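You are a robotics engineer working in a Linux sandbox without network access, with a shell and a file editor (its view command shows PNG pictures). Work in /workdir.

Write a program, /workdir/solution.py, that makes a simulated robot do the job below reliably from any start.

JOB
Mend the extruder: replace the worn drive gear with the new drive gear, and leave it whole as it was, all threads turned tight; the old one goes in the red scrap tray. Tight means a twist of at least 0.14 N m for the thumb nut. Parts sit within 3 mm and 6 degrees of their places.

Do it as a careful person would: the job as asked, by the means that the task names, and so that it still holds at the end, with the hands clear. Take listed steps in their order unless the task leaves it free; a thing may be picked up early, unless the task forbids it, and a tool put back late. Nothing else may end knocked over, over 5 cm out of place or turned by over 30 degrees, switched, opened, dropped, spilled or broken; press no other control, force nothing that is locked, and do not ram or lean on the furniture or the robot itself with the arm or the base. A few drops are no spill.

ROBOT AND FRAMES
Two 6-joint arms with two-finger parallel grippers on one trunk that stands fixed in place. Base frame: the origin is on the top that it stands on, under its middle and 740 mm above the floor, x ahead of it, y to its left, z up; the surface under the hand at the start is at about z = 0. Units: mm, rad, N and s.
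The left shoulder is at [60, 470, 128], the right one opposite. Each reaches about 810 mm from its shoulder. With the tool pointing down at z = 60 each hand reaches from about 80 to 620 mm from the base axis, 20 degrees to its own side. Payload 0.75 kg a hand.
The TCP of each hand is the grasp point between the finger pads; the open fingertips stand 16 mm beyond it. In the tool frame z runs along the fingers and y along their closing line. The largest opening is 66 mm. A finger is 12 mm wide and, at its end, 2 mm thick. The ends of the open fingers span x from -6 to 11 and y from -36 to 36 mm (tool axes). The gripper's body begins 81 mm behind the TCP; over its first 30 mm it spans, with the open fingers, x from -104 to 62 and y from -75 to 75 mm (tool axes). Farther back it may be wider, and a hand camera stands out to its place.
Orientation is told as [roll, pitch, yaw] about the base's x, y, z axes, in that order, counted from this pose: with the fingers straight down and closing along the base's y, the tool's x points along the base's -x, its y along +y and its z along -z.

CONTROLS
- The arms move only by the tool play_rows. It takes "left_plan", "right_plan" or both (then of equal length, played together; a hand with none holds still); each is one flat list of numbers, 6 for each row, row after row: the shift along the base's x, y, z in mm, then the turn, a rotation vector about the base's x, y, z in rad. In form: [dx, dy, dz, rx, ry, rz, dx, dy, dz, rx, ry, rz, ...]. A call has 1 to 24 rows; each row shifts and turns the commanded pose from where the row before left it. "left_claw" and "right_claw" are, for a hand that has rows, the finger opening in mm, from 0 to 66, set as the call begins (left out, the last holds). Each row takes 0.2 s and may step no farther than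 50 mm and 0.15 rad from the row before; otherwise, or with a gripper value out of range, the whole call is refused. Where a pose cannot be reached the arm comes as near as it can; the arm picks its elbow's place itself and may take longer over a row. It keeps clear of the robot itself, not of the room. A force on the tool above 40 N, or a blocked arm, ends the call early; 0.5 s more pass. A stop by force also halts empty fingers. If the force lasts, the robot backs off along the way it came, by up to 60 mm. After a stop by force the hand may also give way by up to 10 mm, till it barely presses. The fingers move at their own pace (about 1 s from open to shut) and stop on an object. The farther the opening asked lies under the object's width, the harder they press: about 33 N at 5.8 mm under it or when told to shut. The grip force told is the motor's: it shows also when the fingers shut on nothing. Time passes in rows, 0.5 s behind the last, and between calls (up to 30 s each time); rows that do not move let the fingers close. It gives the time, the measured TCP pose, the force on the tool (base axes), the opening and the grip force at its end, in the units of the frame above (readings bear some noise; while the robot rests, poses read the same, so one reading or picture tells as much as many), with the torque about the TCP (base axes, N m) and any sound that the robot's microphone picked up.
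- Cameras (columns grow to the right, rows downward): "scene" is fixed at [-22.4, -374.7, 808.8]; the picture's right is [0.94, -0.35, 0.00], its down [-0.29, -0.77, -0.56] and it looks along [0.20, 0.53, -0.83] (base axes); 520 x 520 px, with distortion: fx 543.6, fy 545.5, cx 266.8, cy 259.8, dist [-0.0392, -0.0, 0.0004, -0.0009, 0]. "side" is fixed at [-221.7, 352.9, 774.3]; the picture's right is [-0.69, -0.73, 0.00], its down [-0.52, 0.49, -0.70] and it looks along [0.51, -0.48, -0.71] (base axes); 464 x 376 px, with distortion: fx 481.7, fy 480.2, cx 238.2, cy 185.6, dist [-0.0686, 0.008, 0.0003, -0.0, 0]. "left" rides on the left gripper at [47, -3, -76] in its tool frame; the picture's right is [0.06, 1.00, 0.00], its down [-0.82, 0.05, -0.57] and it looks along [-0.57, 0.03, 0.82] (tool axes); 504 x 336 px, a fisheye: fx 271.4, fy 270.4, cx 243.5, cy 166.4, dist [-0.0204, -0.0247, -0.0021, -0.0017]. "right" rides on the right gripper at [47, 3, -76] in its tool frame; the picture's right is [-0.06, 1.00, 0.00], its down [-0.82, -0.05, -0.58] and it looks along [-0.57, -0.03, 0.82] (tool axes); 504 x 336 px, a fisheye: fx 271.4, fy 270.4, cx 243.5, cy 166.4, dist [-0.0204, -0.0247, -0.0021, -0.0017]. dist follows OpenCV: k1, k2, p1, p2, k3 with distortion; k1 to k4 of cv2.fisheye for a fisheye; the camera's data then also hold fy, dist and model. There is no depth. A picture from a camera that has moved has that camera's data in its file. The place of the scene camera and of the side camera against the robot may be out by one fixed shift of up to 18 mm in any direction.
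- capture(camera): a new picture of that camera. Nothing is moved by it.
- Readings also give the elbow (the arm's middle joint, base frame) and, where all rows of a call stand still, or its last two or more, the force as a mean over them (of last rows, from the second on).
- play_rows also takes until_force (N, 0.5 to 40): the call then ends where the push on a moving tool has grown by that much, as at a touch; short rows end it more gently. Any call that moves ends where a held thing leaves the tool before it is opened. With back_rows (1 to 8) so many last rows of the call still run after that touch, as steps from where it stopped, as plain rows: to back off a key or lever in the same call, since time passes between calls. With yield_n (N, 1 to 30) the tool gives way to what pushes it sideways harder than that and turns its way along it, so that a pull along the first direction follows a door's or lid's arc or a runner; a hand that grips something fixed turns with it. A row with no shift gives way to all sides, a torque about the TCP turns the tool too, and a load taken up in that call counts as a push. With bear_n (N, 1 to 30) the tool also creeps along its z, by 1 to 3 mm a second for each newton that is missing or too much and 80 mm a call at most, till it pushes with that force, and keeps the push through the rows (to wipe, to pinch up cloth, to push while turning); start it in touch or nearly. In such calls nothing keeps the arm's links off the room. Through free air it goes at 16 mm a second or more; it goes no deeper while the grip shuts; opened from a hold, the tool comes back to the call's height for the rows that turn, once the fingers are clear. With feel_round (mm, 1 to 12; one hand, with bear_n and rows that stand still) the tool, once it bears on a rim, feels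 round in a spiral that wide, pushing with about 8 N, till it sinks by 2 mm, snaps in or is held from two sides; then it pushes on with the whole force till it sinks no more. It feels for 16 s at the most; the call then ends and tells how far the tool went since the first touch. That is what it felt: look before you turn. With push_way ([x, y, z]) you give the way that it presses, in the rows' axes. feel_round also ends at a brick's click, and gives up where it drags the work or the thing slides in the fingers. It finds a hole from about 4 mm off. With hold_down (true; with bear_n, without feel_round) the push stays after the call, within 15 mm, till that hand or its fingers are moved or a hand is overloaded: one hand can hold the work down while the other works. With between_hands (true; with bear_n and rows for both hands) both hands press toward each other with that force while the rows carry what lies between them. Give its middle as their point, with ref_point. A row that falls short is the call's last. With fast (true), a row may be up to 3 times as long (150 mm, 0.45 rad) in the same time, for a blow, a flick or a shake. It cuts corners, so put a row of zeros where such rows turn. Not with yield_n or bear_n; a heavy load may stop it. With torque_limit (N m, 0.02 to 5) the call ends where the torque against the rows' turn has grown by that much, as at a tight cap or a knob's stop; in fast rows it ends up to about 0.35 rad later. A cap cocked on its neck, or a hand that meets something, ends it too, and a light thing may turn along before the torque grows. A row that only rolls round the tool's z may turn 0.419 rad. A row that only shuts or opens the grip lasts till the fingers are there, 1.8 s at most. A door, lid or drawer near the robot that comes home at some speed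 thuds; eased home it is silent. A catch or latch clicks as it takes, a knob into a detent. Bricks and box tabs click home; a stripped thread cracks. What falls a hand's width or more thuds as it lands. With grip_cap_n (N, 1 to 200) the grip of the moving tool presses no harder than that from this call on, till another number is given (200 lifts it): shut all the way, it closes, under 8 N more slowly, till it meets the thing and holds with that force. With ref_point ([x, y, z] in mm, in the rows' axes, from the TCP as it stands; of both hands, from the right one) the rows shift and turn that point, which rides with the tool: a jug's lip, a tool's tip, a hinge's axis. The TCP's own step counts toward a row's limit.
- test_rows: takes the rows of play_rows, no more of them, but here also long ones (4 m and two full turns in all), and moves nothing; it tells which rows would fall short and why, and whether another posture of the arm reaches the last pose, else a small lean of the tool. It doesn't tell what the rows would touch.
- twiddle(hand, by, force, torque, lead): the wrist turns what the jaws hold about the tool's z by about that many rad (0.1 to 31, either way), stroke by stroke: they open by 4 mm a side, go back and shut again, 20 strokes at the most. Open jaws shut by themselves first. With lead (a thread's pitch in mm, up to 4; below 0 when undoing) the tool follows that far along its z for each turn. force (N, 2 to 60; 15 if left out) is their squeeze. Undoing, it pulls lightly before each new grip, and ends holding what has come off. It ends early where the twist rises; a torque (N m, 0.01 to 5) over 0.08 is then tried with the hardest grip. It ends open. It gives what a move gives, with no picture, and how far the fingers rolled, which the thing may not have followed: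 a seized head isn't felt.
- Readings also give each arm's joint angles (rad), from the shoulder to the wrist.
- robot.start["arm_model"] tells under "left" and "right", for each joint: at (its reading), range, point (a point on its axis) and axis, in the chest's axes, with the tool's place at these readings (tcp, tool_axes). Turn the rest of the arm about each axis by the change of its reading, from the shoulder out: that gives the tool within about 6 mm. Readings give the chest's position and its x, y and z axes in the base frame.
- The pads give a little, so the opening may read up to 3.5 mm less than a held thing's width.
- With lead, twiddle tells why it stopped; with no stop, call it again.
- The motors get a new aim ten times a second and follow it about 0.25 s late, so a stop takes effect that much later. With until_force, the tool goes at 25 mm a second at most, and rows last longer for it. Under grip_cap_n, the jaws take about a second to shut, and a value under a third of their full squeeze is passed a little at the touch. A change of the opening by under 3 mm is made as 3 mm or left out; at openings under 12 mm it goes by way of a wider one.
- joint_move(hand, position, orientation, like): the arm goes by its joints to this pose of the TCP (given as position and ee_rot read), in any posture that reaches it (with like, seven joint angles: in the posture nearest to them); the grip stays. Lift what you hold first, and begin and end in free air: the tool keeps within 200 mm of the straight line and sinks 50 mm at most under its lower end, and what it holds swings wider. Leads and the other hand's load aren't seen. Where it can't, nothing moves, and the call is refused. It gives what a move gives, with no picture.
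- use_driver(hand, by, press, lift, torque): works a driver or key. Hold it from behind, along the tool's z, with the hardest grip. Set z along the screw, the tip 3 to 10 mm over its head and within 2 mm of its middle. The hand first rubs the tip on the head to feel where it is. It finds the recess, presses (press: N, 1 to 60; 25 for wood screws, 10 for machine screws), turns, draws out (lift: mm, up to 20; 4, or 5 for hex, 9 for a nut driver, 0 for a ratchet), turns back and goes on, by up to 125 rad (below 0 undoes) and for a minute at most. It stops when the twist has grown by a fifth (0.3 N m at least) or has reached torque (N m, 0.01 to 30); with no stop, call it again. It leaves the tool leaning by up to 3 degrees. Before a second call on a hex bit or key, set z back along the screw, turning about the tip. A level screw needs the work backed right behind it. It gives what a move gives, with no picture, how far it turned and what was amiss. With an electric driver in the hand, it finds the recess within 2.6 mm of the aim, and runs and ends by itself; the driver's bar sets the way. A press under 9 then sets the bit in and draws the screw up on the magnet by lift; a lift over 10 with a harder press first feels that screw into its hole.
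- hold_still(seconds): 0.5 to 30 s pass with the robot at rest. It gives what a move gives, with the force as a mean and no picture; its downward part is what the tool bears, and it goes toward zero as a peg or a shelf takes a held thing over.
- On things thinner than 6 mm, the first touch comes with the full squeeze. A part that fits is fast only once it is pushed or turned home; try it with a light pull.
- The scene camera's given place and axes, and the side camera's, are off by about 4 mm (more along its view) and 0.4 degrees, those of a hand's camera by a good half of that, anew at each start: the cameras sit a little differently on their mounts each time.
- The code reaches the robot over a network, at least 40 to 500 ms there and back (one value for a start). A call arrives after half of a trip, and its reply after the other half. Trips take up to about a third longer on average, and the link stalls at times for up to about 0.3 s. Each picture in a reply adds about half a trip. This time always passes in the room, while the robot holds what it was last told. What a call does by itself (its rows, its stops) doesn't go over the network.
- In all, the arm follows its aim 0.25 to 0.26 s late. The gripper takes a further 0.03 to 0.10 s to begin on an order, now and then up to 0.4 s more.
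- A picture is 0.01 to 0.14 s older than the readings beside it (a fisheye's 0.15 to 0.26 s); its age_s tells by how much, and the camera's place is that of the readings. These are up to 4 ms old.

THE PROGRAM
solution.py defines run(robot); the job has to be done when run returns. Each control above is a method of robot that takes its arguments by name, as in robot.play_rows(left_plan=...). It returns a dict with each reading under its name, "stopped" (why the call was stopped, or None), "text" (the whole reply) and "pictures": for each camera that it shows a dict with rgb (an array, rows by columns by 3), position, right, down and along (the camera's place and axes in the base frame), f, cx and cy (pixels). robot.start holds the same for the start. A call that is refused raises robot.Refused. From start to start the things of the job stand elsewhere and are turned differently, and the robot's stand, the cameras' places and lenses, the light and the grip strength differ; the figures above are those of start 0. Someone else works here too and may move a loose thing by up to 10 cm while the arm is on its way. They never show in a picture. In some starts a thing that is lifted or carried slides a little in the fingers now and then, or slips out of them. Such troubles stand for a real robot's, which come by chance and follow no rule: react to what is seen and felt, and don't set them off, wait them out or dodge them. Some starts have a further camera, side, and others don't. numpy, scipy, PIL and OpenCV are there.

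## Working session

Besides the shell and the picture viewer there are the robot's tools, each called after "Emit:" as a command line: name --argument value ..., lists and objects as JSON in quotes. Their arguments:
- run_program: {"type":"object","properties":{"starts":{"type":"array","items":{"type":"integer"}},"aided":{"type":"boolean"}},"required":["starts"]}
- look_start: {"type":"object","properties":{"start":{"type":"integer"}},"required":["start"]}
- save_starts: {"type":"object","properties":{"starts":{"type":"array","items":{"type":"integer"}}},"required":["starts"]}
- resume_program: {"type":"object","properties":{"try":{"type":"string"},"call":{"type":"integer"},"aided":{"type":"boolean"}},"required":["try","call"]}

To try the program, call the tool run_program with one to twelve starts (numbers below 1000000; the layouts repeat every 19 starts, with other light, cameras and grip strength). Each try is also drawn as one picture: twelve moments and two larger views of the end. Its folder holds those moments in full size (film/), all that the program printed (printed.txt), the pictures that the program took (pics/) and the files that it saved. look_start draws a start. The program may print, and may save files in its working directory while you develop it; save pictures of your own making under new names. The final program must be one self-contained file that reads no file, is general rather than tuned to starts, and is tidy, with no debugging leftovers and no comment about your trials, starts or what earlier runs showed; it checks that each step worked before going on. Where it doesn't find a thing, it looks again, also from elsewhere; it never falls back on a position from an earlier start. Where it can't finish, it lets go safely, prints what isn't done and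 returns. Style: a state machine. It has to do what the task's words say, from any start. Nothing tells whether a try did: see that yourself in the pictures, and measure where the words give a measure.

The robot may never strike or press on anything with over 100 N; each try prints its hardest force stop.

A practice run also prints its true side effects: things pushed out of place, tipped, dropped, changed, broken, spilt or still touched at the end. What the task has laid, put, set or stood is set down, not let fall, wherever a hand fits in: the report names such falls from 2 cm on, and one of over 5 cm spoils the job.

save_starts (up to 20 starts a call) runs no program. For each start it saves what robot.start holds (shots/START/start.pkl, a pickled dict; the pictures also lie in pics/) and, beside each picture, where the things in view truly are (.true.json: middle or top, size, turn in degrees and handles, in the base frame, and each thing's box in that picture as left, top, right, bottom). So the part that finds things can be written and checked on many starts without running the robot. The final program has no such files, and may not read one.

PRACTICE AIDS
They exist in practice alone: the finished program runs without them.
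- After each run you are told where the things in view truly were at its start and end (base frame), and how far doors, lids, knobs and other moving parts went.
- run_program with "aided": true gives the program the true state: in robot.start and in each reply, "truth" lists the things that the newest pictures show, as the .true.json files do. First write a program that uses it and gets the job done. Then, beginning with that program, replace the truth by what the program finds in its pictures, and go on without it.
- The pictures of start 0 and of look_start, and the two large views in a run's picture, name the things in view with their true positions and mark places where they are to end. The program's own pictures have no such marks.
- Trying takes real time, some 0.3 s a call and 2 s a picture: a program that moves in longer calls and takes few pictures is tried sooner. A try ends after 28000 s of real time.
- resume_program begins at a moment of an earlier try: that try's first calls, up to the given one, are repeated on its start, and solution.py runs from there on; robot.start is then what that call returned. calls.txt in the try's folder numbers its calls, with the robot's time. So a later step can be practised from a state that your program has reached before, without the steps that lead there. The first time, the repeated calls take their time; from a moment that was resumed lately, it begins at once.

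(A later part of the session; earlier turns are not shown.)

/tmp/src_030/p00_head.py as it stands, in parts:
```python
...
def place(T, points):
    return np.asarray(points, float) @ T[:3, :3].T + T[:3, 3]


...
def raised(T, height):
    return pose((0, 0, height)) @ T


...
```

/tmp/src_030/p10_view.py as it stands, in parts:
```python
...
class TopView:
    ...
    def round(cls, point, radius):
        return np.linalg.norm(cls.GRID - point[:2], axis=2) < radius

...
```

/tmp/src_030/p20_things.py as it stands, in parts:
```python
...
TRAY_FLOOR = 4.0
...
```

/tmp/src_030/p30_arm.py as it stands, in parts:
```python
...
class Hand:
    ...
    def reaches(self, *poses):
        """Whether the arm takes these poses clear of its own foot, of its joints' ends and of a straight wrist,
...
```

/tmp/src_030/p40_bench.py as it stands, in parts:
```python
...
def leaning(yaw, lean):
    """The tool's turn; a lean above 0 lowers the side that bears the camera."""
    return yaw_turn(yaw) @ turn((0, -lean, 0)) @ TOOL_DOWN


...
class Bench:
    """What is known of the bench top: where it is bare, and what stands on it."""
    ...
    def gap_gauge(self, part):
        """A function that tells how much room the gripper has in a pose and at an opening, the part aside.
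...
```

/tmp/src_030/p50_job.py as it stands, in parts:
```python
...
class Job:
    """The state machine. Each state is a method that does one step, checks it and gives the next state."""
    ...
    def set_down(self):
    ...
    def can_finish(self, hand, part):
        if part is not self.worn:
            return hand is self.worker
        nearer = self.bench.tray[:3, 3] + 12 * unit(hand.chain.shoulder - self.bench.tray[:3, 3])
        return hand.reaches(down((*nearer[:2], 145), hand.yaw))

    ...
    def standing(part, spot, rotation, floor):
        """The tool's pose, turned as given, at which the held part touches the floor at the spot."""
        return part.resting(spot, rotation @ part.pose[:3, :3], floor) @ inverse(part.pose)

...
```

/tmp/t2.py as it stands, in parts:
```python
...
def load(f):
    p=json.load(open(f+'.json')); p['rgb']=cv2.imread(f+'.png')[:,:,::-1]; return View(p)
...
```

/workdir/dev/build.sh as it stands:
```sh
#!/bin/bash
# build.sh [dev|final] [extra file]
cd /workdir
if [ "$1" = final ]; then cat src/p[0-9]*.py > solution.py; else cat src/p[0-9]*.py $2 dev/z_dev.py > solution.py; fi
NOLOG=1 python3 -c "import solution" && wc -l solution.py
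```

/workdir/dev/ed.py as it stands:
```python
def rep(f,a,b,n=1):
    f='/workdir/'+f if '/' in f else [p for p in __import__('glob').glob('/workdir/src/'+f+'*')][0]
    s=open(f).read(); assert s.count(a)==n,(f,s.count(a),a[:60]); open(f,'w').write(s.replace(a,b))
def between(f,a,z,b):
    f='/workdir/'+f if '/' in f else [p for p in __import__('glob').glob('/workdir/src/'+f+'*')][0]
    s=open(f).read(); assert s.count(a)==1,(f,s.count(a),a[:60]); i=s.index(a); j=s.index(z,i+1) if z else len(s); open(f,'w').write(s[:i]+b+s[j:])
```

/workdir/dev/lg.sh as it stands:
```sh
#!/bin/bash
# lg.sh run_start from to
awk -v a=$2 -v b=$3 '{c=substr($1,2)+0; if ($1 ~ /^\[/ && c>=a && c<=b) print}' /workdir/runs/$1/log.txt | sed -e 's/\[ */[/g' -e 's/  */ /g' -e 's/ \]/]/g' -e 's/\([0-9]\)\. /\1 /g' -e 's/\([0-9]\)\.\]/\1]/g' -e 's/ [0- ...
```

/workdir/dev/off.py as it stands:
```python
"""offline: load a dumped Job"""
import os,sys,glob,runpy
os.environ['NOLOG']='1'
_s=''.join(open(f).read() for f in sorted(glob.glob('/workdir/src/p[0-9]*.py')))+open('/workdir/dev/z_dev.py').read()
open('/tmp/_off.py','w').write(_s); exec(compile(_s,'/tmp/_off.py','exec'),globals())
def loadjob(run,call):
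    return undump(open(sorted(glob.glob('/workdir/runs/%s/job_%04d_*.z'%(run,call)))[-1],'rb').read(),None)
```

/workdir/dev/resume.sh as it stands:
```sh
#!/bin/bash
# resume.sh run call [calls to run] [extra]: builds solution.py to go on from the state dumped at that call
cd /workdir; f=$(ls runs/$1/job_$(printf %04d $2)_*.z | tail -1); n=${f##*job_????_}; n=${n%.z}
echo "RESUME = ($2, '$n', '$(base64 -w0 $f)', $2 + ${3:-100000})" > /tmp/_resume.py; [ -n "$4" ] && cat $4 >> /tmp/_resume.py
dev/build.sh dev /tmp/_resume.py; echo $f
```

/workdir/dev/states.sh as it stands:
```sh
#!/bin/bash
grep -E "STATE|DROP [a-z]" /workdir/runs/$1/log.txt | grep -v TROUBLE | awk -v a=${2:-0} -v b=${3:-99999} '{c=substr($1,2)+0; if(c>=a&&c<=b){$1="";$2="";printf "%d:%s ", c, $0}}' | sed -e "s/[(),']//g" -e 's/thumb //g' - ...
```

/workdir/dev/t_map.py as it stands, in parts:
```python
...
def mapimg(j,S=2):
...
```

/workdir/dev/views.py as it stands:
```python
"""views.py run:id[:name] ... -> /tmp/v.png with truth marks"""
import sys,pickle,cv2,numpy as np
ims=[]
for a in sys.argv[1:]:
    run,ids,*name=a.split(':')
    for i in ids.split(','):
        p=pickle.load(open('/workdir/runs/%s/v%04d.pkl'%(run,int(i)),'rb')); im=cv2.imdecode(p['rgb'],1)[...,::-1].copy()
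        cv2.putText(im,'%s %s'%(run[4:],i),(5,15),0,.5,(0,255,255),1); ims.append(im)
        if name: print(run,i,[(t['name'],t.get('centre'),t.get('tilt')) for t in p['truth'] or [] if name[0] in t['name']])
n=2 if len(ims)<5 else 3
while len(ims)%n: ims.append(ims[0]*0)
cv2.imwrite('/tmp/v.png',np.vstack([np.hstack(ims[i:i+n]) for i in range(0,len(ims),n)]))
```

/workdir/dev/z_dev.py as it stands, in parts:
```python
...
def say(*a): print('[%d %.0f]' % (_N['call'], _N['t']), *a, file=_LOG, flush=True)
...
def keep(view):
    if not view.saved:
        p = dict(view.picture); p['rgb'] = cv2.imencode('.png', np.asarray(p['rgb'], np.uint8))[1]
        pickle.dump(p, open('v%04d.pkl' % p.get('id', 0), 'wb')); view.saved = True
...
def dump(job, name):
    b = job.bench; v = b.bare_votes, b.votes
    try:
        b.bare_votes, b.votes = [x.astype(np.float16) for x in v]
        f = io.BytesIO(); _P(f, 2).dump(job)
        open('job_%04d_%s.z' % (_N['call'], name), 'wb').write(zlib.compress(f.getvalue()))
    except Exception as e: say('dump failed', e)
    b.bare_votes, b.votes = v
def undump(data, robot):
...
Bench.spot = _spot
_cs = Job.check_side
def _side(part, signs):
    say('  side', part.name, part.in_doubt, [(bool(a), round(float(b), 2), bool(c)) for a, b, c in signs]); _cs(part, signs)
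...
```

Emit:
run_program --starts '[28,37,102,103,104,105,106,107,108,109,110,111]' --aided true

```text
start 28: the program ran to its end; ended at 1399 s after 982 calls; force stops 0; side effects: none; picture: runs/030_start28/film.png
truly, at the start (base frame, mm): new drive gear middle [323.0, -27.0, 9.0], turned -42.0 degrees; heat sink middle [255.0, -70.0, 58.0], turned -90.0 degrees; spacer middle [275.0, -90.0, 69.0], turned -90.0 degrees; spacer middle [235.0, -50.0, 69.0], turned -90.0 degrees; cooling fan middle [255.0, -70.0, 80.0], turned -90.0 degrees; thumb nut middle [275.0, -90.0, 93.0], turned -90.0 degrees; thumb nut middle [235.0, -50.0, 93.0], turned -90.0 degrees; worn drive gear middle [255.0, -70.0, 40.0], turned -90.0 degrees; red scrap tray top [136.0, -236.0, 4.0], turned -110.0 degrees; extruder leaflet middle [496.0, 20.0, 133.0], turned -84.0 degrees; oil can middle [650.0, -370.0, 93.0], turned -70.0 degrees; scrap tray middle [136.0, -236.0, 14.0], turned -110.0 degrees
truly, at the end (base frame, mm): heat sink middle [256.0, -69.0, 58.0], turned -90.0 degrees; spacer middle [276.0, -90.0, 69.0], turned -90.0 degrees; spacer middle [236.0, -50.0, 69.0], turned -96.0 degrees; cooling fan middle [256.0, -69.0, 80.0], turned -90.0 degrees; thumb nut middle [275.0, -90.0, 93.0], turned 169.0 degrees; thumb nut middle [235.0, -50.0, 93.0], turned 123.0 degrees; worn drive gear middle [138.0, -233.0, 13.0], turned -73.0 degrees; red scrap tray top [136.0, -235.0, 4.0], turned -110.0 degrees; scrap tray middle [136.0, -235.0, 14.0], turned -110.0 degrees; extruder leaflet middle [496.0, 20.0, 133.0], turned -84.0 degrees
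The new gear is fitted, the extruder is whole and tight, and the worn gear lies in the tray.

start 37: the program ran to its end; ended at 1391 s after 960 calls; force stops 0; side effects: none; picture: runs/030_start37/film.png
truly, at the start (base frame, mm): new drive gear middle [230.0, 28.0, 9.0], turned -5.0 degrees; heat sink middle [155.0, 80.0, 58.0], turned -90.0 degrees; spacer middle [175.0, 60.0, 69.0], turned -90.0 degrees; spacer middle [135.0, 100.0, 69.0], turned -90.0 degrees; cooling fan middle [155.0, 80.0, 80.0], turned -90.0 degrees; thumb nut middle [175.0, 60.0, 93.0], turned -90.0 degrees; thumb nut middle [135.0, 100.0, 93.0], turned -90.0 degrees; red scrap tray top [141.0, -121.0, 4.0], turned -149.0 degrees; extruder leaflet middle [404.0, 203.0, 133.0], turned -91.0 degrees; scrap tray middle [141.0, -121.0, 14.0], turned -149.0 degrees; oil can middle [550.0, -220.0, 93.0], turned -70.0 degrees
truly, at the end (base frame, mm): heat sink middle [154.0, 80.0, 58.0], turned -91.0 degrees; spacer middle [175.0, 59.0, 69.0], turned -90.0 degrees; spacer middle [135.0, 99.0, 69.0], turned -90.0 degrees; cooling fan middle [155.0, 79.0, 80.0], turned -90.0 degrees; thumb nut middle [175.0, 60.0, 93.0], turned 106.0 degrees; thumb nut middle [135.0, 100.0, 93.0], turned 117.0 degrees; worn drive gear middle [141.0, -121.0, 13.0], turned -95.0 degrees; red scrap tray top [141.0, -121.0, 4.0], turned -149.0 degrees; extruder leaflet middle [404.0, 203.0, 133.0], turned -91.0 degrees; scrap tray middle [141.0, -121.0, 14.0], turned -149.0 degrees; oil can middle [550.0, -220.0, 93.0], turned -70.0 degrees; spider abdomen middle [173.0, -694.0, 54.0], turned 0.0 degrees
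The new gear is fitted, the extruder is whole and tight, and the worn gear lies in the tray.

start 102: the program ran to its end; ended at 1393 s after 958 calls; force stops 0; side effects: none; picture: runs/030_start102/film.png
truly, at the start (base frame, mm): new drive gear middle [92.0, 84.0, 9.0], turned -18.0 degrees; heat sink middle [255.0, 80.0, 58.0], turned -90.0 degrees; spacer middle [275.0, 60.0, 69.0], turned -90.0 degrees; spacer middle [235.0, 100.0, 69.0], turned -90.0 degrees; cooling fan middle [255.0, 80.0, 80.0], turned -90.0 degrees; thumb nut middle [275.0, 60.0, 93.0], turned -90.0 degrees; thumb nut middle [235.0, 100.0, 93.0], turned -90.0 degrees; red scrap tray top [158.0, -23.0, 4.0], turned -99.0 degrees; scrap tray middle [158.0, -23.0, 14.0], turned -99.0 degrees; extruder leaflet middle [469.0, 183.0, 133.0], turned -107.0 degrees
truly, at the end (base frame, mm): heat sink middle [256.0, 80.0, 58.0], turned -90.0 degrees; spacer middle [276.0, 60.0, 69.0], turned -85.0 degrees; spacer middle [235.0, 99.0, 69.0], turned -126.0 degrees; cooling fan middle [255.0, 81.0, 80.0], turned -90.0 degrees; thumb nut middle [275.0, 60.0, 93.0], turned 71.0 degrees; thumb nut middle [235.0, 100.0, 93.0], turned 68.0 degrees; worn drive gear middle [159.0, -25.0, 13.0], turned -57.0 degrees; red scrap tray top [158.0, -23.0, 4.0], turned -99.0 degrees; extruder leaflet middle [469.0, 183.0, 133.0], turned -107.0 degrees; scrap tray middle [158.0, -23.0, 14.0], turned -99.0 degrees; spider abdomen middle [273.0, -694.0, 54.0], turned 0.0 degrees
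The new gear is fitted, the extruder is whole and tight, and the worn gear lies in the tray.

start 103: the program ran to its end; ended at 1906 s after 1112 calls; force stops 0; side effects: none; picture: runs/030_start103/film.png
truly, at the start (base frame, mm): new drive gear middle [86.0, 7.0, 9.0], turned 165.0 degrees; heat sink middle [155.0, 30.0, 58.0], turned -90.0 degrees; spacer middle [175.0, 10.0, 69.0], turned -90.0 degrees; spacer middle [135.0, 50.0, 69.0], turned -90.0 degrees; cooling fan middle [155.0, 30.0, 80.0], turned -90.0 degrees; thumb nut middle [175.0, 10.0, 93.0], turned -90.0 degrees; thumb nut middle [135.0, 50.0, 93.0], turned -90.0 degrees; red scrap tray top [199.0, -203.0, 4.0], turned -94.0 degrees; extruder leaflet middle [412.0, 94.0, 133.0], turned -92.0 degrees; scrap tray middle [199.0, -203.0, 14.0], turned -94.0 degrees; oil can middle [550.0, -270.0, 93.0], turned -70.0 degrees
truly, at the end (base frame, mm): heat sink middle [156.0, 30.0, 58.0], turned -90.0 degrees; spacer middle [175.0, 9.0, 69.0], turned -90.0 degrees; spacer middle [136.0, 49.0, 69.0], turned -85.0 degrees; cooling fan middle [155.0, 30.0, 80.0], turned -90.0 degrees; thumb nut middle [175.0, 10.0, 93.0], turned 110.0 degrees; thumb nut middle [135.0, 50.0, 93.0], turned 162.0 degrees; worn drive gear middle [200.0, -203.0, 13.0], turned -69.0 degrees; red scrap tray top [199.0, -203.0, 4.0], turned -94.0 degrees; scrap tray middle [199.0, -203.0, 14.0], turned -94.0 degrees; extruder leaflet middle [412.0, 94.0, 133.0], turned -92.0 degrees; oil can middle [550.0, -270.0, 93.0], turned -70.0 degrees
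The new gear is fitted, the extruder is whole and tight, and the worn gear lies in the tray.

start 104: the program ran to its end; ended at 1625 s after 932 calls; force stops 0; side effects: none; picture: runs/030_start104/film.png
truly, at the start (base frame, mm): new drive gear middle [323.0, -27.0, 9.0], turned -42.0 degrees; heat sink middle [255.0, -70.0, 58.0], turned -90.0 degrees; spacer middle [275.0, -90.0, 69.0], turned -90.0 degrees; spacer middle [235.0, -50.0, 69.0], turned -90.0 degrees; cooling fan middle [255.0, -70.0, 80.0], turned -90.0 degrees; thumb nut middle [275.0, -90.0, 93.0], turned -90.0 degrees; thumb nut middle [235.0, -50.0, 93.0], turned -90.0 degrees; red scrap tray top [136.0, -236.0, 4.0], turned -110.0 degrees; scrap tray middle [136.0, -236.0, 14.0], turned -110.0 degrees; oil can middle [650.0, -370.0, 93.0], turned -70.0 degrees
truly, at the end (base frame, mm): heat sink middle [255.0, -69.0, 58.0], turned -90.0 degrees; spacer middle [275.0, -89.0, 69.0], turned -97.0 degrees; spacer middle [235.0, -49.0, 69.0], turned -91.0 degrees; cooling fan middle [256.0, -69.0, 80.0], turned -90.0 degrees; thumb nut middle [275.0, -90.0, 93.0], turned 158.0 degrees; thumb nut middle [235.0, -50.0, 93.0], turned 119.0 degrees; worn drive gear middle [134.0, -234.0, 13.0], turned -53.0 degrees; red scrap tray top [136.0, -236.0, 4.0], turned -110.0 degrees; scrap tray middle [136.0, -236.0, 14.0], turned -110.0 degrees; extruder leaflet middle [496.0, 20.0, 133.0], turned -84.0 degrees
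The new gear is fitted, the extruder is whole and tight, and the worn gear lies in the tray.

start 105: the program ran to its end; ended at 1743 s after 1188 calls; force stops 0; side effects: none; picture: runs/030_start105/film.png
truly, at the start (base frame, mm): new drive gear middle [230.0, 148.0, 7.0], turned -119.0 degrees; heat sink middle [255.0, 80.0, 58.0], turned -90.0 degrees; spacer middle [275.0, 60.0, 69.0], turned -90.0 degrees; spacer middle [235.0, 100.0, 69.0], turned -90.0 degrees; cooling fan middle [255.0, 80.0, 80.0], turned -90.0 degrees; thumb nut middle [275.0, 60.0, 93.0], turned -90.0 degrees; thumb nut middle [235.0, 100.0, 93.0], turned -90.0 degrees; worn drive gear middle [255.0, 80.0, 40.0], turned -90.0 degrees; red scrap tray top [161.0, -100.0, 4.0], turned -96.0 degrees; scrap tray middle [161.0, -100.0, 14.0], turned -96.0 degrees; extruder leaflet middle [584.0, 113.0, 133.0], turned -82.0 degrees
truly, at the end (base frame, mm): new drive gear middle [255.0, 80.0, 40.0], turned -174.0 degrees; heat sink middle [254.0, 79.0, 58.0], turned -90.0 degrees; spacer middle [275.0, 59.0, 69.0], turned -90.0 degrees; spacer middle [235.0, 99.0, 69.0], turned -91.0 degrees; cooling fan middle [255.0, 79.0, 80.0], turned -90.0 degrees; thumb nut middle [275.0, 60.0, 93.0], turned 81.0 degrees; thumb nut middle [235.0, 100.0, 93.0], turned 77.0 degrees; worn drive gear middle [160.0, -98.0, 13.0], turned -82.0 degrees; red scrap tray top [161.0, -100.0, 4.0], turned -96.0 degrees; scrap tray middle [161.0, -100.0, 14.0], turned -96.0 degrees; spider abdomen middle [273.0, -694.0, 54.0], turned 0.0 degrees; extruder leaflet middle [584.0, 113.0, 133.0], turned -82.0 degrees
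T@582 pick_up: the new gear lies the other way up
T@736 fit:  9 (left hand): the held thing left the tool; the commanded 
The new gear is fitted, the extruder is whole and tight, and the worn gear lies in the tray.

start 106: the program ran to its end; ended at 3566 s after 1980 calls; force stops 0; side effects: none; picture: runs/030_start106/film.png
truly, at the start (base frame, mm): new drive gear middle [170.0, 69.0, 9.0], turned -173.0 degrees; heat sink middle [255.0, -20.0, 58.0], turned -90.0 degrees; spacer middle [235.0, 0.0, 69.0], turned -90.0 degrees; cooling fan middle [255.0, -20.0, 80.0], turned -90.0 degrees; thumb nut middle [275.0, -40.0, 93.0], turned -90.0 degrees; thumb nut middle [235.0, 0.0, 93.0], turned -90.0 degrees; red scrap tray top [360.0, 13.0, 4.0], turned 50.0 degrees; scrap tray middle [360.0, 13.0, 14.0], turned 50.0 degrees; extruder leaflet middle [577.0, 48.0, 133.0], turned -84.0 degrees; oil can middle [650.0, -320.0, 93.0], turned -70.0 degrees
truly, at the end (base frame, mm): new drive gear middle [170.0, 69.0, 9.0], turned -173.0 degrees; heat sink middle [267.0, -280.0, 6.0], turned -90.0 degrees; spacer middle [244.0, -208.0, 6.0], turned -90.0 degrees; spacer middle [233.0, -171.0, 6.0], turned -95.0 degrees; cooling fan middle [173.0, -136.0, 6.0], turned -90.0 degrees; thumb nut middle [197.0, -256.0, 7.0], turned -172.0 degrees; thumb nut middle [196.0, -208.0, 7.0], turned 174.0 degrees; worn drive gear middle [126.0, -199.0, 9.0], turned -102.0 degrees; red scrap tray top [360.0, 13.0, 4.0], turned 50.0 degrees; scrap tray middle [360.0, 13.0, 14.0], turned 50.0 degrees
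T@1443 set_down: something is in the way of the worn gear
Not done: scrap the worn gear, fit the new gear, fit the heat sink, fit the spacer, fit the spacer, fit the fan, fit the thumb nut, fit the thumb nut. Last trouble: something is in the way of the worn gear.

start 107: the program ran to its end; ended at 1501 s after 953 calls; force stops 0; side effects: none; picture: runs/030_start107/film.png
truly, at the start (base frame, mm): new drive gear middle [122.0, -79.0, 9.0], turned 0.0 degrees; heat sink middle [205.0, -20.0, 58.0], turned -90.0 degrees; spacer middle [225.0, -40.0, 69.0], turned -90.0 degrees; spacer middle [185.0, 0.0, 69.0], turned -90.0 degrees; cooling fan middle [205.0, -20.0, 80.0], turned -90.0 degrees; thumb nut middle [225.0, -40.0, 93.0], turned -90.0 degrees; thumb nut middle [185.0, 0.0, 93.0], turned -90.0 degrees; red scrap tray top [100.0, -168.0, 4.0], turned -104.0 degrees; extruder leaflet middle [459.0, 97.0, 133.0], turned -107.0 degrees; scrap tray middle [100.0, -168.0, 14.0], turned -104.0 degrees; oil can middle [600.0, -320.0, 93.0], turned -70.0 degrees
truly, at the end (base frame, mm): heat sink middle [205.0, -19.0, 58.0], turned -90.0 degrees; spacer middle [226.0, -40.0, 69.0], turned -65.0 degrees; spacer middle [185.0, 1.0, 69.0], turned -90.0 degrees; cooling fan middle [205.0, -19.0, 80.0], turned -90.0 degrees; thumb nut middle [225.0, -40.0, 93.0], turned 110.0 degrees; thumb nut middle [185.0, 0.0, 93.0], turned 112.0 degrees; worn drive gear middle [102.0, -164.0, 13.0], turned -52.0 degrees; red scrap tray top [100.0, -166.0, 4.0], turned -104.0 degrees; scrap tray middle [100.0, -166.0, 14.0], turned -104.0 degrees; extruder leaflet middle [459.0, 97.0, 133.0], turned -107.0 degrees; oil can middle [600.0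, -320.0, 93.0], turned -70.0 degrees
The new gear is fitted, the extruder is whole and tight, and the worn gear lies in the tray.

start 108: the program ran to its end; ended at 1564 s after 1050 calls; force stops 0; side effects: none; picture: runs/030_start108/film.png
truly, at the start (base frame, mm): new drive gear middle [199.0, -121.0, 9.0], turned -27.0 degrees; heat sink middle [155.0, -20.0, 58.0], turned -90.0 degrees; spacer middle [175.0, -40.0, 69.0], turned -90.0 degrees; spacer middle [135.0, 0.0, 69.0], turned -90.0 degrees; cooling fan middle [155.0, -20.0, 80.0], turned -90.0 degrees; thumb nut middle [175.0, -40.0, 93.0], turned -90.0 degrees; thumb nut middle [135.0, 0.0, 93.0], turned -90.0 degrees; red scrap tray top [135.0, -243.0, 4.0], turned -70.0 degrees; scrap tray middle [135.0, -243.0, 14.0], turned -70.0 degrees; oil can middle [550.0, -320.0, 93.0], turned -70.0 degrees; extruder leaflet middle [430.0, 69.0, 133.0], turned -98.0 degrees
truly, at the end (base frame, mm): heat sink middle [155.0, -19.0, 58.0], turned -90.0 degrees; spacer middle [175.0, -39.0, 69.0], turned -92.0 degrees; spacer middle [136.0, 0.0, 69.0], turned -92.0 degrees; cooling fan middle [156.0, -19.0, 80.0], turned -90.0 degrees; thumb nut middle [175.0, -40.0, 93.0], turned 122.0 degrees; thumb nut middle [135.0, 0.0, 93.0], turned -74.0 degrees; worn drive gear middle [136.0, -243.0, 13.0], turned -173.0 degrees; red scrap tray top [135.0, -243.0, 4.0], turned -70.0 degrees; scrap tray middle [135.0, -243.0, 14.0], turned -70.0 degrees; extruder leaflet middle [430.0, 69.0, 133.0], turned -98.0 degrees; oil can middle [550.0, -320.0, 93.0], turned -70.0 degrees
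T@889 fit: the thumb nut does not go on
The new gear is fitted, the extruder is whole and tight, and the worn gear lies in the tray.

start 109: the program ran to its end; ended at 1811 s after 1020 calls; force stops 0; side effects: none; picture: runs/030_start109/film.png
truly, at the start (base frame, mm): new drive gear middle [124.0, 147.0, 9.0], turned -146.0 degrees; heat sink middle [255.0, 80.0, 58.0], turned -90.0 degrees; spacer middle [275.0, 60.0, 69.0], turned -90.0 degrees; spacer middle [235.0, 100.0, 69.0], turned -90.0 degrees; cooling fan middle [255.0, 80.0, 80.0], turned -90.0 degrees; thumb nut middle [275.0, 60.0, 93.0], turned -90.0 degrees; thumb nut middle [235.0, 100.0, 93.0], turned -90.0 degrees; red scrap tray top [316.0, -153.0, 4.0], turned -107.0 degrees; extruder leaflet middle [458.0, 172.0, 133.0], turned -97.0 degrees; scrap tray middle [316.0, -153.0, 14.0], turned -107.0 degrees; oil can middle [650.0, -220.0, 93.0], turned -70.0 degrees
truly, at the end (base frame, mm): heat sink middle [256.0, 80.0, 58.0], turned -90.0 degrees; spacer middle [275.0, 59.0, 69.0], turned -90.0 degrees; spacer middle [235.0, 100.0, 69.0], turned -90.0 degrees; cooling fan middle [256.0, 79.0, 80.0], turned -90.0 degrees; thumb nut middle [275.0, 60.0, 93.0], turned 72.0 degrees; thumb nut middle [235.0, 100.0, 93.0], turned 73.0 degrees; worn drive gear middle [315.0, -156.0, 13.0], turned -39.0 degrees; red scrap tray top [316.0, -153.0, 4.0], turned -107.0 degrees; scrap tray middle [316.0, -153.0, 14.0], turned -107.0 degrees; extruder leaflet middle [458.0, 172.0, 133.0], turned -97.0 degrees; spider abdomen middle [274.0, -694.0, 54.0], turned 0.0 degrees
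The new gear is fitted, the extruder is whole and tight, and the worn gear lies in the tray.

start 110: the program ran to its end; ended at 1603 s after 997 calls; force stops 0; side effects: none; picture: runs/030_start110/film.png
truly, at the start (base frame, mm): new drive gear middle [344.0, 153.0, 9.0], turned 80.0 degrees; heat sink middle [255.0, 30.0, 58.0], turned -90.0 degrees; spacer middle [275.0, 10.0, 69.0], turned -90.0 degrees; spacer middle [235.0, 50.0, 69.0], turned -90.0 degrees; cooling fan middle [255.0, 30.0, 80.0], turned -90.0 degrees; thumb nut middle [275.0, 10.0, 93.0], turned -90.0 degrees; thumb nut middle [235.0, 50.0, 93.0], turned -90.0 degrees; red scrap tray top [342.0, -106.0, 4.0], turned -117.0 degrees; scrap tray middle [342.0, -106.0, 14.0], turned -117.0 degrees; extruder leaflet middle [560.0, 62.0, 133.0], turned -82.0 degrees; oil can middle [650.0, -270.0, 93.0], turned -70.0 degrees
truly, at the end (base frame, mm): heat sink middle [255.0, 30.0, 58.0], turned -90.0 degrees; spacer middle [235.0, 51.0, 69.0], turned -90.0 degrees; cooling fan middle [255.0, 29.0, 80.0], turned -90.0 degrees; thumb nut middle [275.0, 10.0, 93.0], turned 73.0 degrees; thumb nut middle [235.0, 50.0, 93.0], turned 68.0 degrees; worn drive gear middle [339.0, -107.0, 13.0], turned -102.0 degrees; red scrap tray top [342.0, -106.0, 4.0], turned -117.0 degrees; scrap tray middle [342.0, -106.0, 14.0], turned -117.0 degrees; extruder leaflet middle [560.0, 62.0, 133.0], turned -82.0 degrees; spider abdomen middle [273.0, -744.0, 54.0], turned 0.0 degrees
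The new gear is fitted, the extruder is whole and tight, and the worn gear lies in the tray.

start 111: the program ran to its end; ended at 1679 s after 1009 calls; force stops 0; side effects: none; picture: runs/030_start111/film.png
truly, at the start (base frame, mm): new drive gear middle [325.0, 180.0, 9.0], turned -139.0 degrees; heat sink middle [255.0, -20.0, 58.0], turned -90.0 degrees; spacer middle [275.0, -40.0, 69.0], turned -90.0 degrees; spacer middle [235.0, 0.0, 69.0], turned -90.0 degrees; cooling fan middle [255.0, -20.0, 80.0], turned -90.0 degrees; thumb nut middle [275.0, -40.0, 93.0], turned -90.0 degrees; thumb nut middle [235.0, 0.0, 93.0], turned -90.0 degrees; red scrap tray top [235.0, -164.0, 4.0], turned 60.0 degrees; scrap tray middle [235.0, -164.0, 14.0], turned 60.0 degrees; extruder leaflet middle [491.0, 24.0, 133.0], turned -83.0 degrees; oil can middle [650.0, -320.0, 93.0], turned -70.0 degrees
truly, at the end (base frame, mm): heat sink middle [254.0, -20.0, 58.0], turned -90.0 degrees; spacer middle [275.0, -40.0, 69.0], turned -96.0 degrees; spacer middle [235.0, 1.0, 69.0], turned -90.0 degrees; cooling fan middle [255.0, -20.0, 80.0], turned -90.0 degrees; thumb nut middle [275.0, -40.0, 93.0], turned 132.0 degrees; thumb nut middle [235.0, 0.0, 93.0], turned -75.0 degrees; worn drive gear middle [234.0, -164.0, 13.0], turned -74.0 degrees; red scrap tray top [235.0, -164.0, 4.0], turned 60.0 degrees; scrap tray middle [235.0, -164.0, 14.0], turned 60.0 degrees; extruder leaflet middle [491.0, 24.0, 133.0], turned -83.0 degrees
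The new gear is fitted, the extruder is whole and tight, and the worn gear lies in the tray.
```

```bash
cd /workdir; export OMP_NUM_THREADS=1; dev/states.sh 030_start106 380 640; cat > /tmp/q.py <<'EOF'
import sys; sys.path.insert(0,'/workdir/dev')
from t_map import *
f=[f for f in sorted(glob.glob('runs/030_start106/job_*set_down.z'))][6]; print(f)
j=undump(open(f,'rb').read(),None); part=j.worn; print(part.where,j.bench.tray[:2,3],[(h.side,j.can_finish(h,part)) for h in j.hands])
gap=j.bench.gap_gauge(part)
for hand in j.hands:
  for spot in place(j.bench.tray, [(0, 0, 0), (24, 0, 0), (-24, 0, 0), (0, 14, 0), (0, -14, 0)]):
    ts=[j.standing(part, spot, leaning(hand.yaw + yaw, 0), TRAY_FLOOR) for yaw in np.arange(-5, 6) * 0.35]
    print(hand.side,spot.round(),[int(gap(t,part.opening)) for t in ts],''.join(str(int(hand.reaches(t))) for t in ts),''.join(str(int(hand.reaches(raised(t,120)))) for t in ts))
cv2.imwrite('/tmp/v.png',mapimg(j)[...,::-1])
EOF
python3 /tmp/q.py
```

```text
403:set_down heat sink held 418:lift_off worn gear fitted 442:scrap worn gear held 448:set_down worn gear held 462:search_tray worn gear loose 466:pick_up worn gear loose 484:scrap worn gear held 490:set_down worn gear held 505:search_tray worn gear loose 509:pick_up worn gear loose 527:scrap worn gear held 533:set_down worn gear held 548:search_tray worn gear loose 552:pick_up worn gear loose 573:scrap worn gear held 579:set_down worn gear held 594:search_tray worn gear loose 598:pick_up worn gear loose 616:scrap worn gear held 625:set_down worn gear held 640:search_tray worn gear loose 
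runs/030_start106/job_0448_set_down.zTraceback (most recent call last):
  File "/tmp/q.py", line 4, in <module>
    j=undump(open(f,'rb').read(),None); part=j.worn; print(part.where,j.bench.tray[:2,3],[(h.side,j.can_finish(h,part)) for h in j.hands])
                                                                      ~~~~~~~~~~~~^^^^^^
TypeError: 'NoneType' object is not subscriptable
```

View /tmp/v.png

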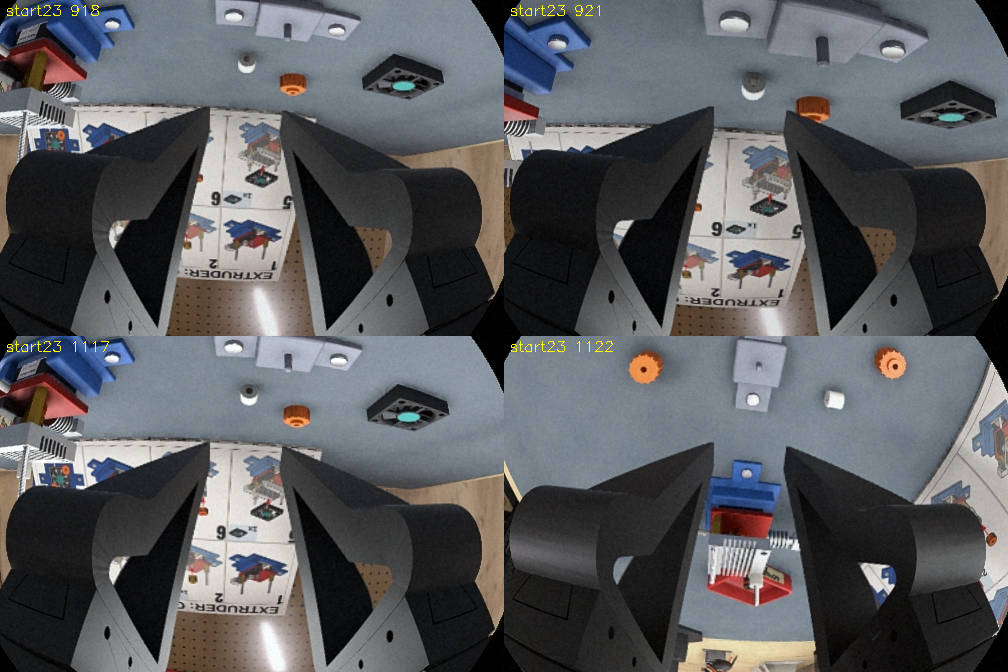

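```bash
cd /workdir; export OMP_NUM_THREADS=1; W=130 dev/lg.sh 030_start106 442 466 | grep -v "fit " | head -30; ls runs/030_start106/pics | awk -F_ '$1>440 && $1<470' | grep png | tr '\n' ' '; ls runs/030_start106/pics | wc -l;  ls runs/030_start106/pics | tail -3
```

```text
442 hold worn gear [2.5 0 15.2] lean -0.5
442 STATE scrap ('worn gear', 'held')
443 move r travel [347.2 -1.3 143.2] miss [0 -1.2 1.2 0.3 -0.4 -0.3] F [-4.1 -6.2 -2.1] op 13.9
446 move r standpoints [331.4 -19.1 162.4] miss [-1.8 -0.1 -2.5 -0.4 0.2 -0.2] F [2.6 5.4 0.9] op 13.9
448 STATE set_down ('worn gear', 'held')
449 move r travel [148 -229.4 124.2] miss [-1.1 2.8 0.3 -0.2 0.3 0.2] F [1.1 0.7 0.4] op 13.9
451 hold worn gear [3.4 0 13.7] lean -3.7
452 move r let_down [148 -229.4 38.2] miss [0.9 -0.1 -0.2 -0.2 0.1 -0.2] F [-0.1 1.2 1.2] op 13.9
454 hold worn gear [3.5 0 13.6] lean -3.6
455 move r let_down [148 -229.3 28] miss [-0.4 0.8 0.4 0 -0.1 0] F [-0.4 0.8 1.4] op 13.9
456 move r feel [148 -229.3 26.2] miss [-1 0.1 -0.1 -0.1 0 -0] F [0.4 -0.6 1.2] op 13.9
457 move r feel [148 -229.3 24.9] miss [-0.5 -0.3 -0.4 -0.1 0.1 0.2] F [0.7 -0.2 5.9] op 13.9
458 move r feel [148 -229.3 23.5] miss [-0.5 -0.3 -1.7 -0.1 0.1 0.2] F [-0.7 -2.7 12.4] op 13.9
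459 move r feel [148 -229.3 22.1] miss [-0.6 -0.4 -2.9 -0.1 0.1 0.2] F [-0.6 -4.1 17.1] op 13.9
461 grip 30.5 -> 30.0 0.1 F [-0.1 0.1 0.3]
462 move r lift [148.6 -229 60.1] miss [0.3 3.1 1.8 0.1 0.2 0.4] F [-1.2 -0.5 -1.5] op 30.0
462 STATE search_tray ('worn gear', 'loose')
463 move r travel [230 -330 230] miss [1.6 0.1 1.8 0.2 0 0.3] F [-0.2 1 -1.3] op 66.0
464 move r travel [210 -20 200] miss [1.2 -1.1 2.7 0.2 -0.2 -0.2] F [-1.7 -4.7 -1.3] op 66.0
466 STATE pick_up ('worn gear', 'loose')
451_right.png 454_right.png 458_right.png 768
989_right.png
992_right.json
992_right.png
```

```bash
cd /workdir; export OMP_NUM_THREADS=1; ls runs/030_start106/pics | awk -F_ '$1>430 && $1<480' | grep png | tr '\n' ' '; python3 - <<'EOF'
import cv2,numpy as np,glob,json
fs=[f for f in sorted(glob.glob('runs/030_start106/pics/*_right.png')) if 435<int(f.split('/')[-1].split('_')[0])<480]
for f in fs: print(f[-14:],np.round(json.load(open(f[:-3]+'json'))['position']))
EOF
grep -n "capture" runs/030_start106/calls.txt | awk -F: '$1>435 && $1<475' | cut -c1-100
```

```text
433_right.png 451_right.png 454_right.png 458_right.png 470_right.png 473_right.png /451_right.png [252. -69. 215.]
/454_right.png [ 262. -326.  191.]
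/458_right.png [ 263. -329.  107.]
/470_right.png [273. -63. 201.]
/473_right.png [273. -65. 148.]
442:442 735.0 s capture
445:445 741.9 s capture
448:448 745.6 s capture
451:451 752.0 s capture
454:454 756.8 s capture
466:466 778.9 s capture
469:469 791.0 s capture
472:472 795.2 s capture
```

```bash
cd /workdir; export OMP_NUM_THREADS=1; python3 - <<'EOF'
import sys; sys.path.insert(0,'/workdir/dev')
from ed import *
rep('dev/z_dev.py','_cs = Job.check_side\n','''_nt = Bench.note_tray
def _notetray(s, view, camera, *a):
    r = _nt(s, view, camera, *a)
    if a: keep(view); pickle.dump(camera, open('cam%04d.pkl' % view.picture.get('id', 0), 'wb')); say('  tray', r, s.tray is not None and s.tray[:2, 3])
    return r
Bench.note_tray = _notetray
_cs = Job.check_side
''')
EOF
dev/resume.sh 030_start106 442 3
```

```text
2202 solution.py
runs/030_start106/job_0442_scrap.z
```

Emit:
resume_program --try "030_start106" --call 442 --aided true

```text
start 106: the program ran to its end; ended at 745 s after 6 calls; force stops 0; side effects: ex worn is still touched; picture: runs/031_start106/film.png
truly, at the start (base frame, mm): new drive gear middle [170.0, 69.0, 9.0], turned -173.0 degrees; heat sink middle [255.0, -20.0, 58.0], turned -90.0 degrees; spacer middle [235.0, 0.0, 69.0], turned -90.0 degrees; cooling fan middle [255.0, -20.0, 80.0], turned -90.0 degrees; thumb nut middle [275.0, -40.0, 93.0], turned -90.0 degrees; thumb nut middle [235.0, 0.0, 93.0], turned -90.0 degrees; red scrap tray top [360.0, 13.0, 4.0], turned 50.0 degrees; scrap tray middle [360.0, 13.0, 14.0], turned 50.0 degrees; extruder leaflet middle [577.0, 48.0, 133.0], turned -84.0 degrees; oil can middle [650.0, -320.0, 93.0], turned -70.0 degrees
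truly, at the end (base frame, mm): new drive gear middle [170.0, 69.0, 9.0], turned -173.0 degrees; heat sink middle [267.0, -280.0, 6.0], turned -90.0 degrees; spacer middle [244.0, -208.0, 6.0], turned -90.0 degrees; spacer middle [233.0, -171.0, 6.0], turned -95.0 degrees; cooling fan middle [173.0, -136.0, 6.0], turned -90.0 degrees; thumb nut middle [197.0, -256.0, 7.0], turned -172.0 degrees; thumb nut middle [196.0, -208.0, 7.0], turned 174.0 degrees; worn drive gear middle [331.0, -22.0, 149.0], turned -156.0 degrees; red scrap tray top [360.0, 13.0, 4.0], turned 50.0 degrees; scrap tray middle [360.0, 13.0, 14.0], turned 50.0 degrees; extruder leaflet middle [577.0, 48.0, 133.0], turned -84.0 degrees
```

```bash
cd /workdir; export OMP_NUM_THREADS=1; python3 dev/views.py 031_start106:445,448
```

```text
(no output)
```

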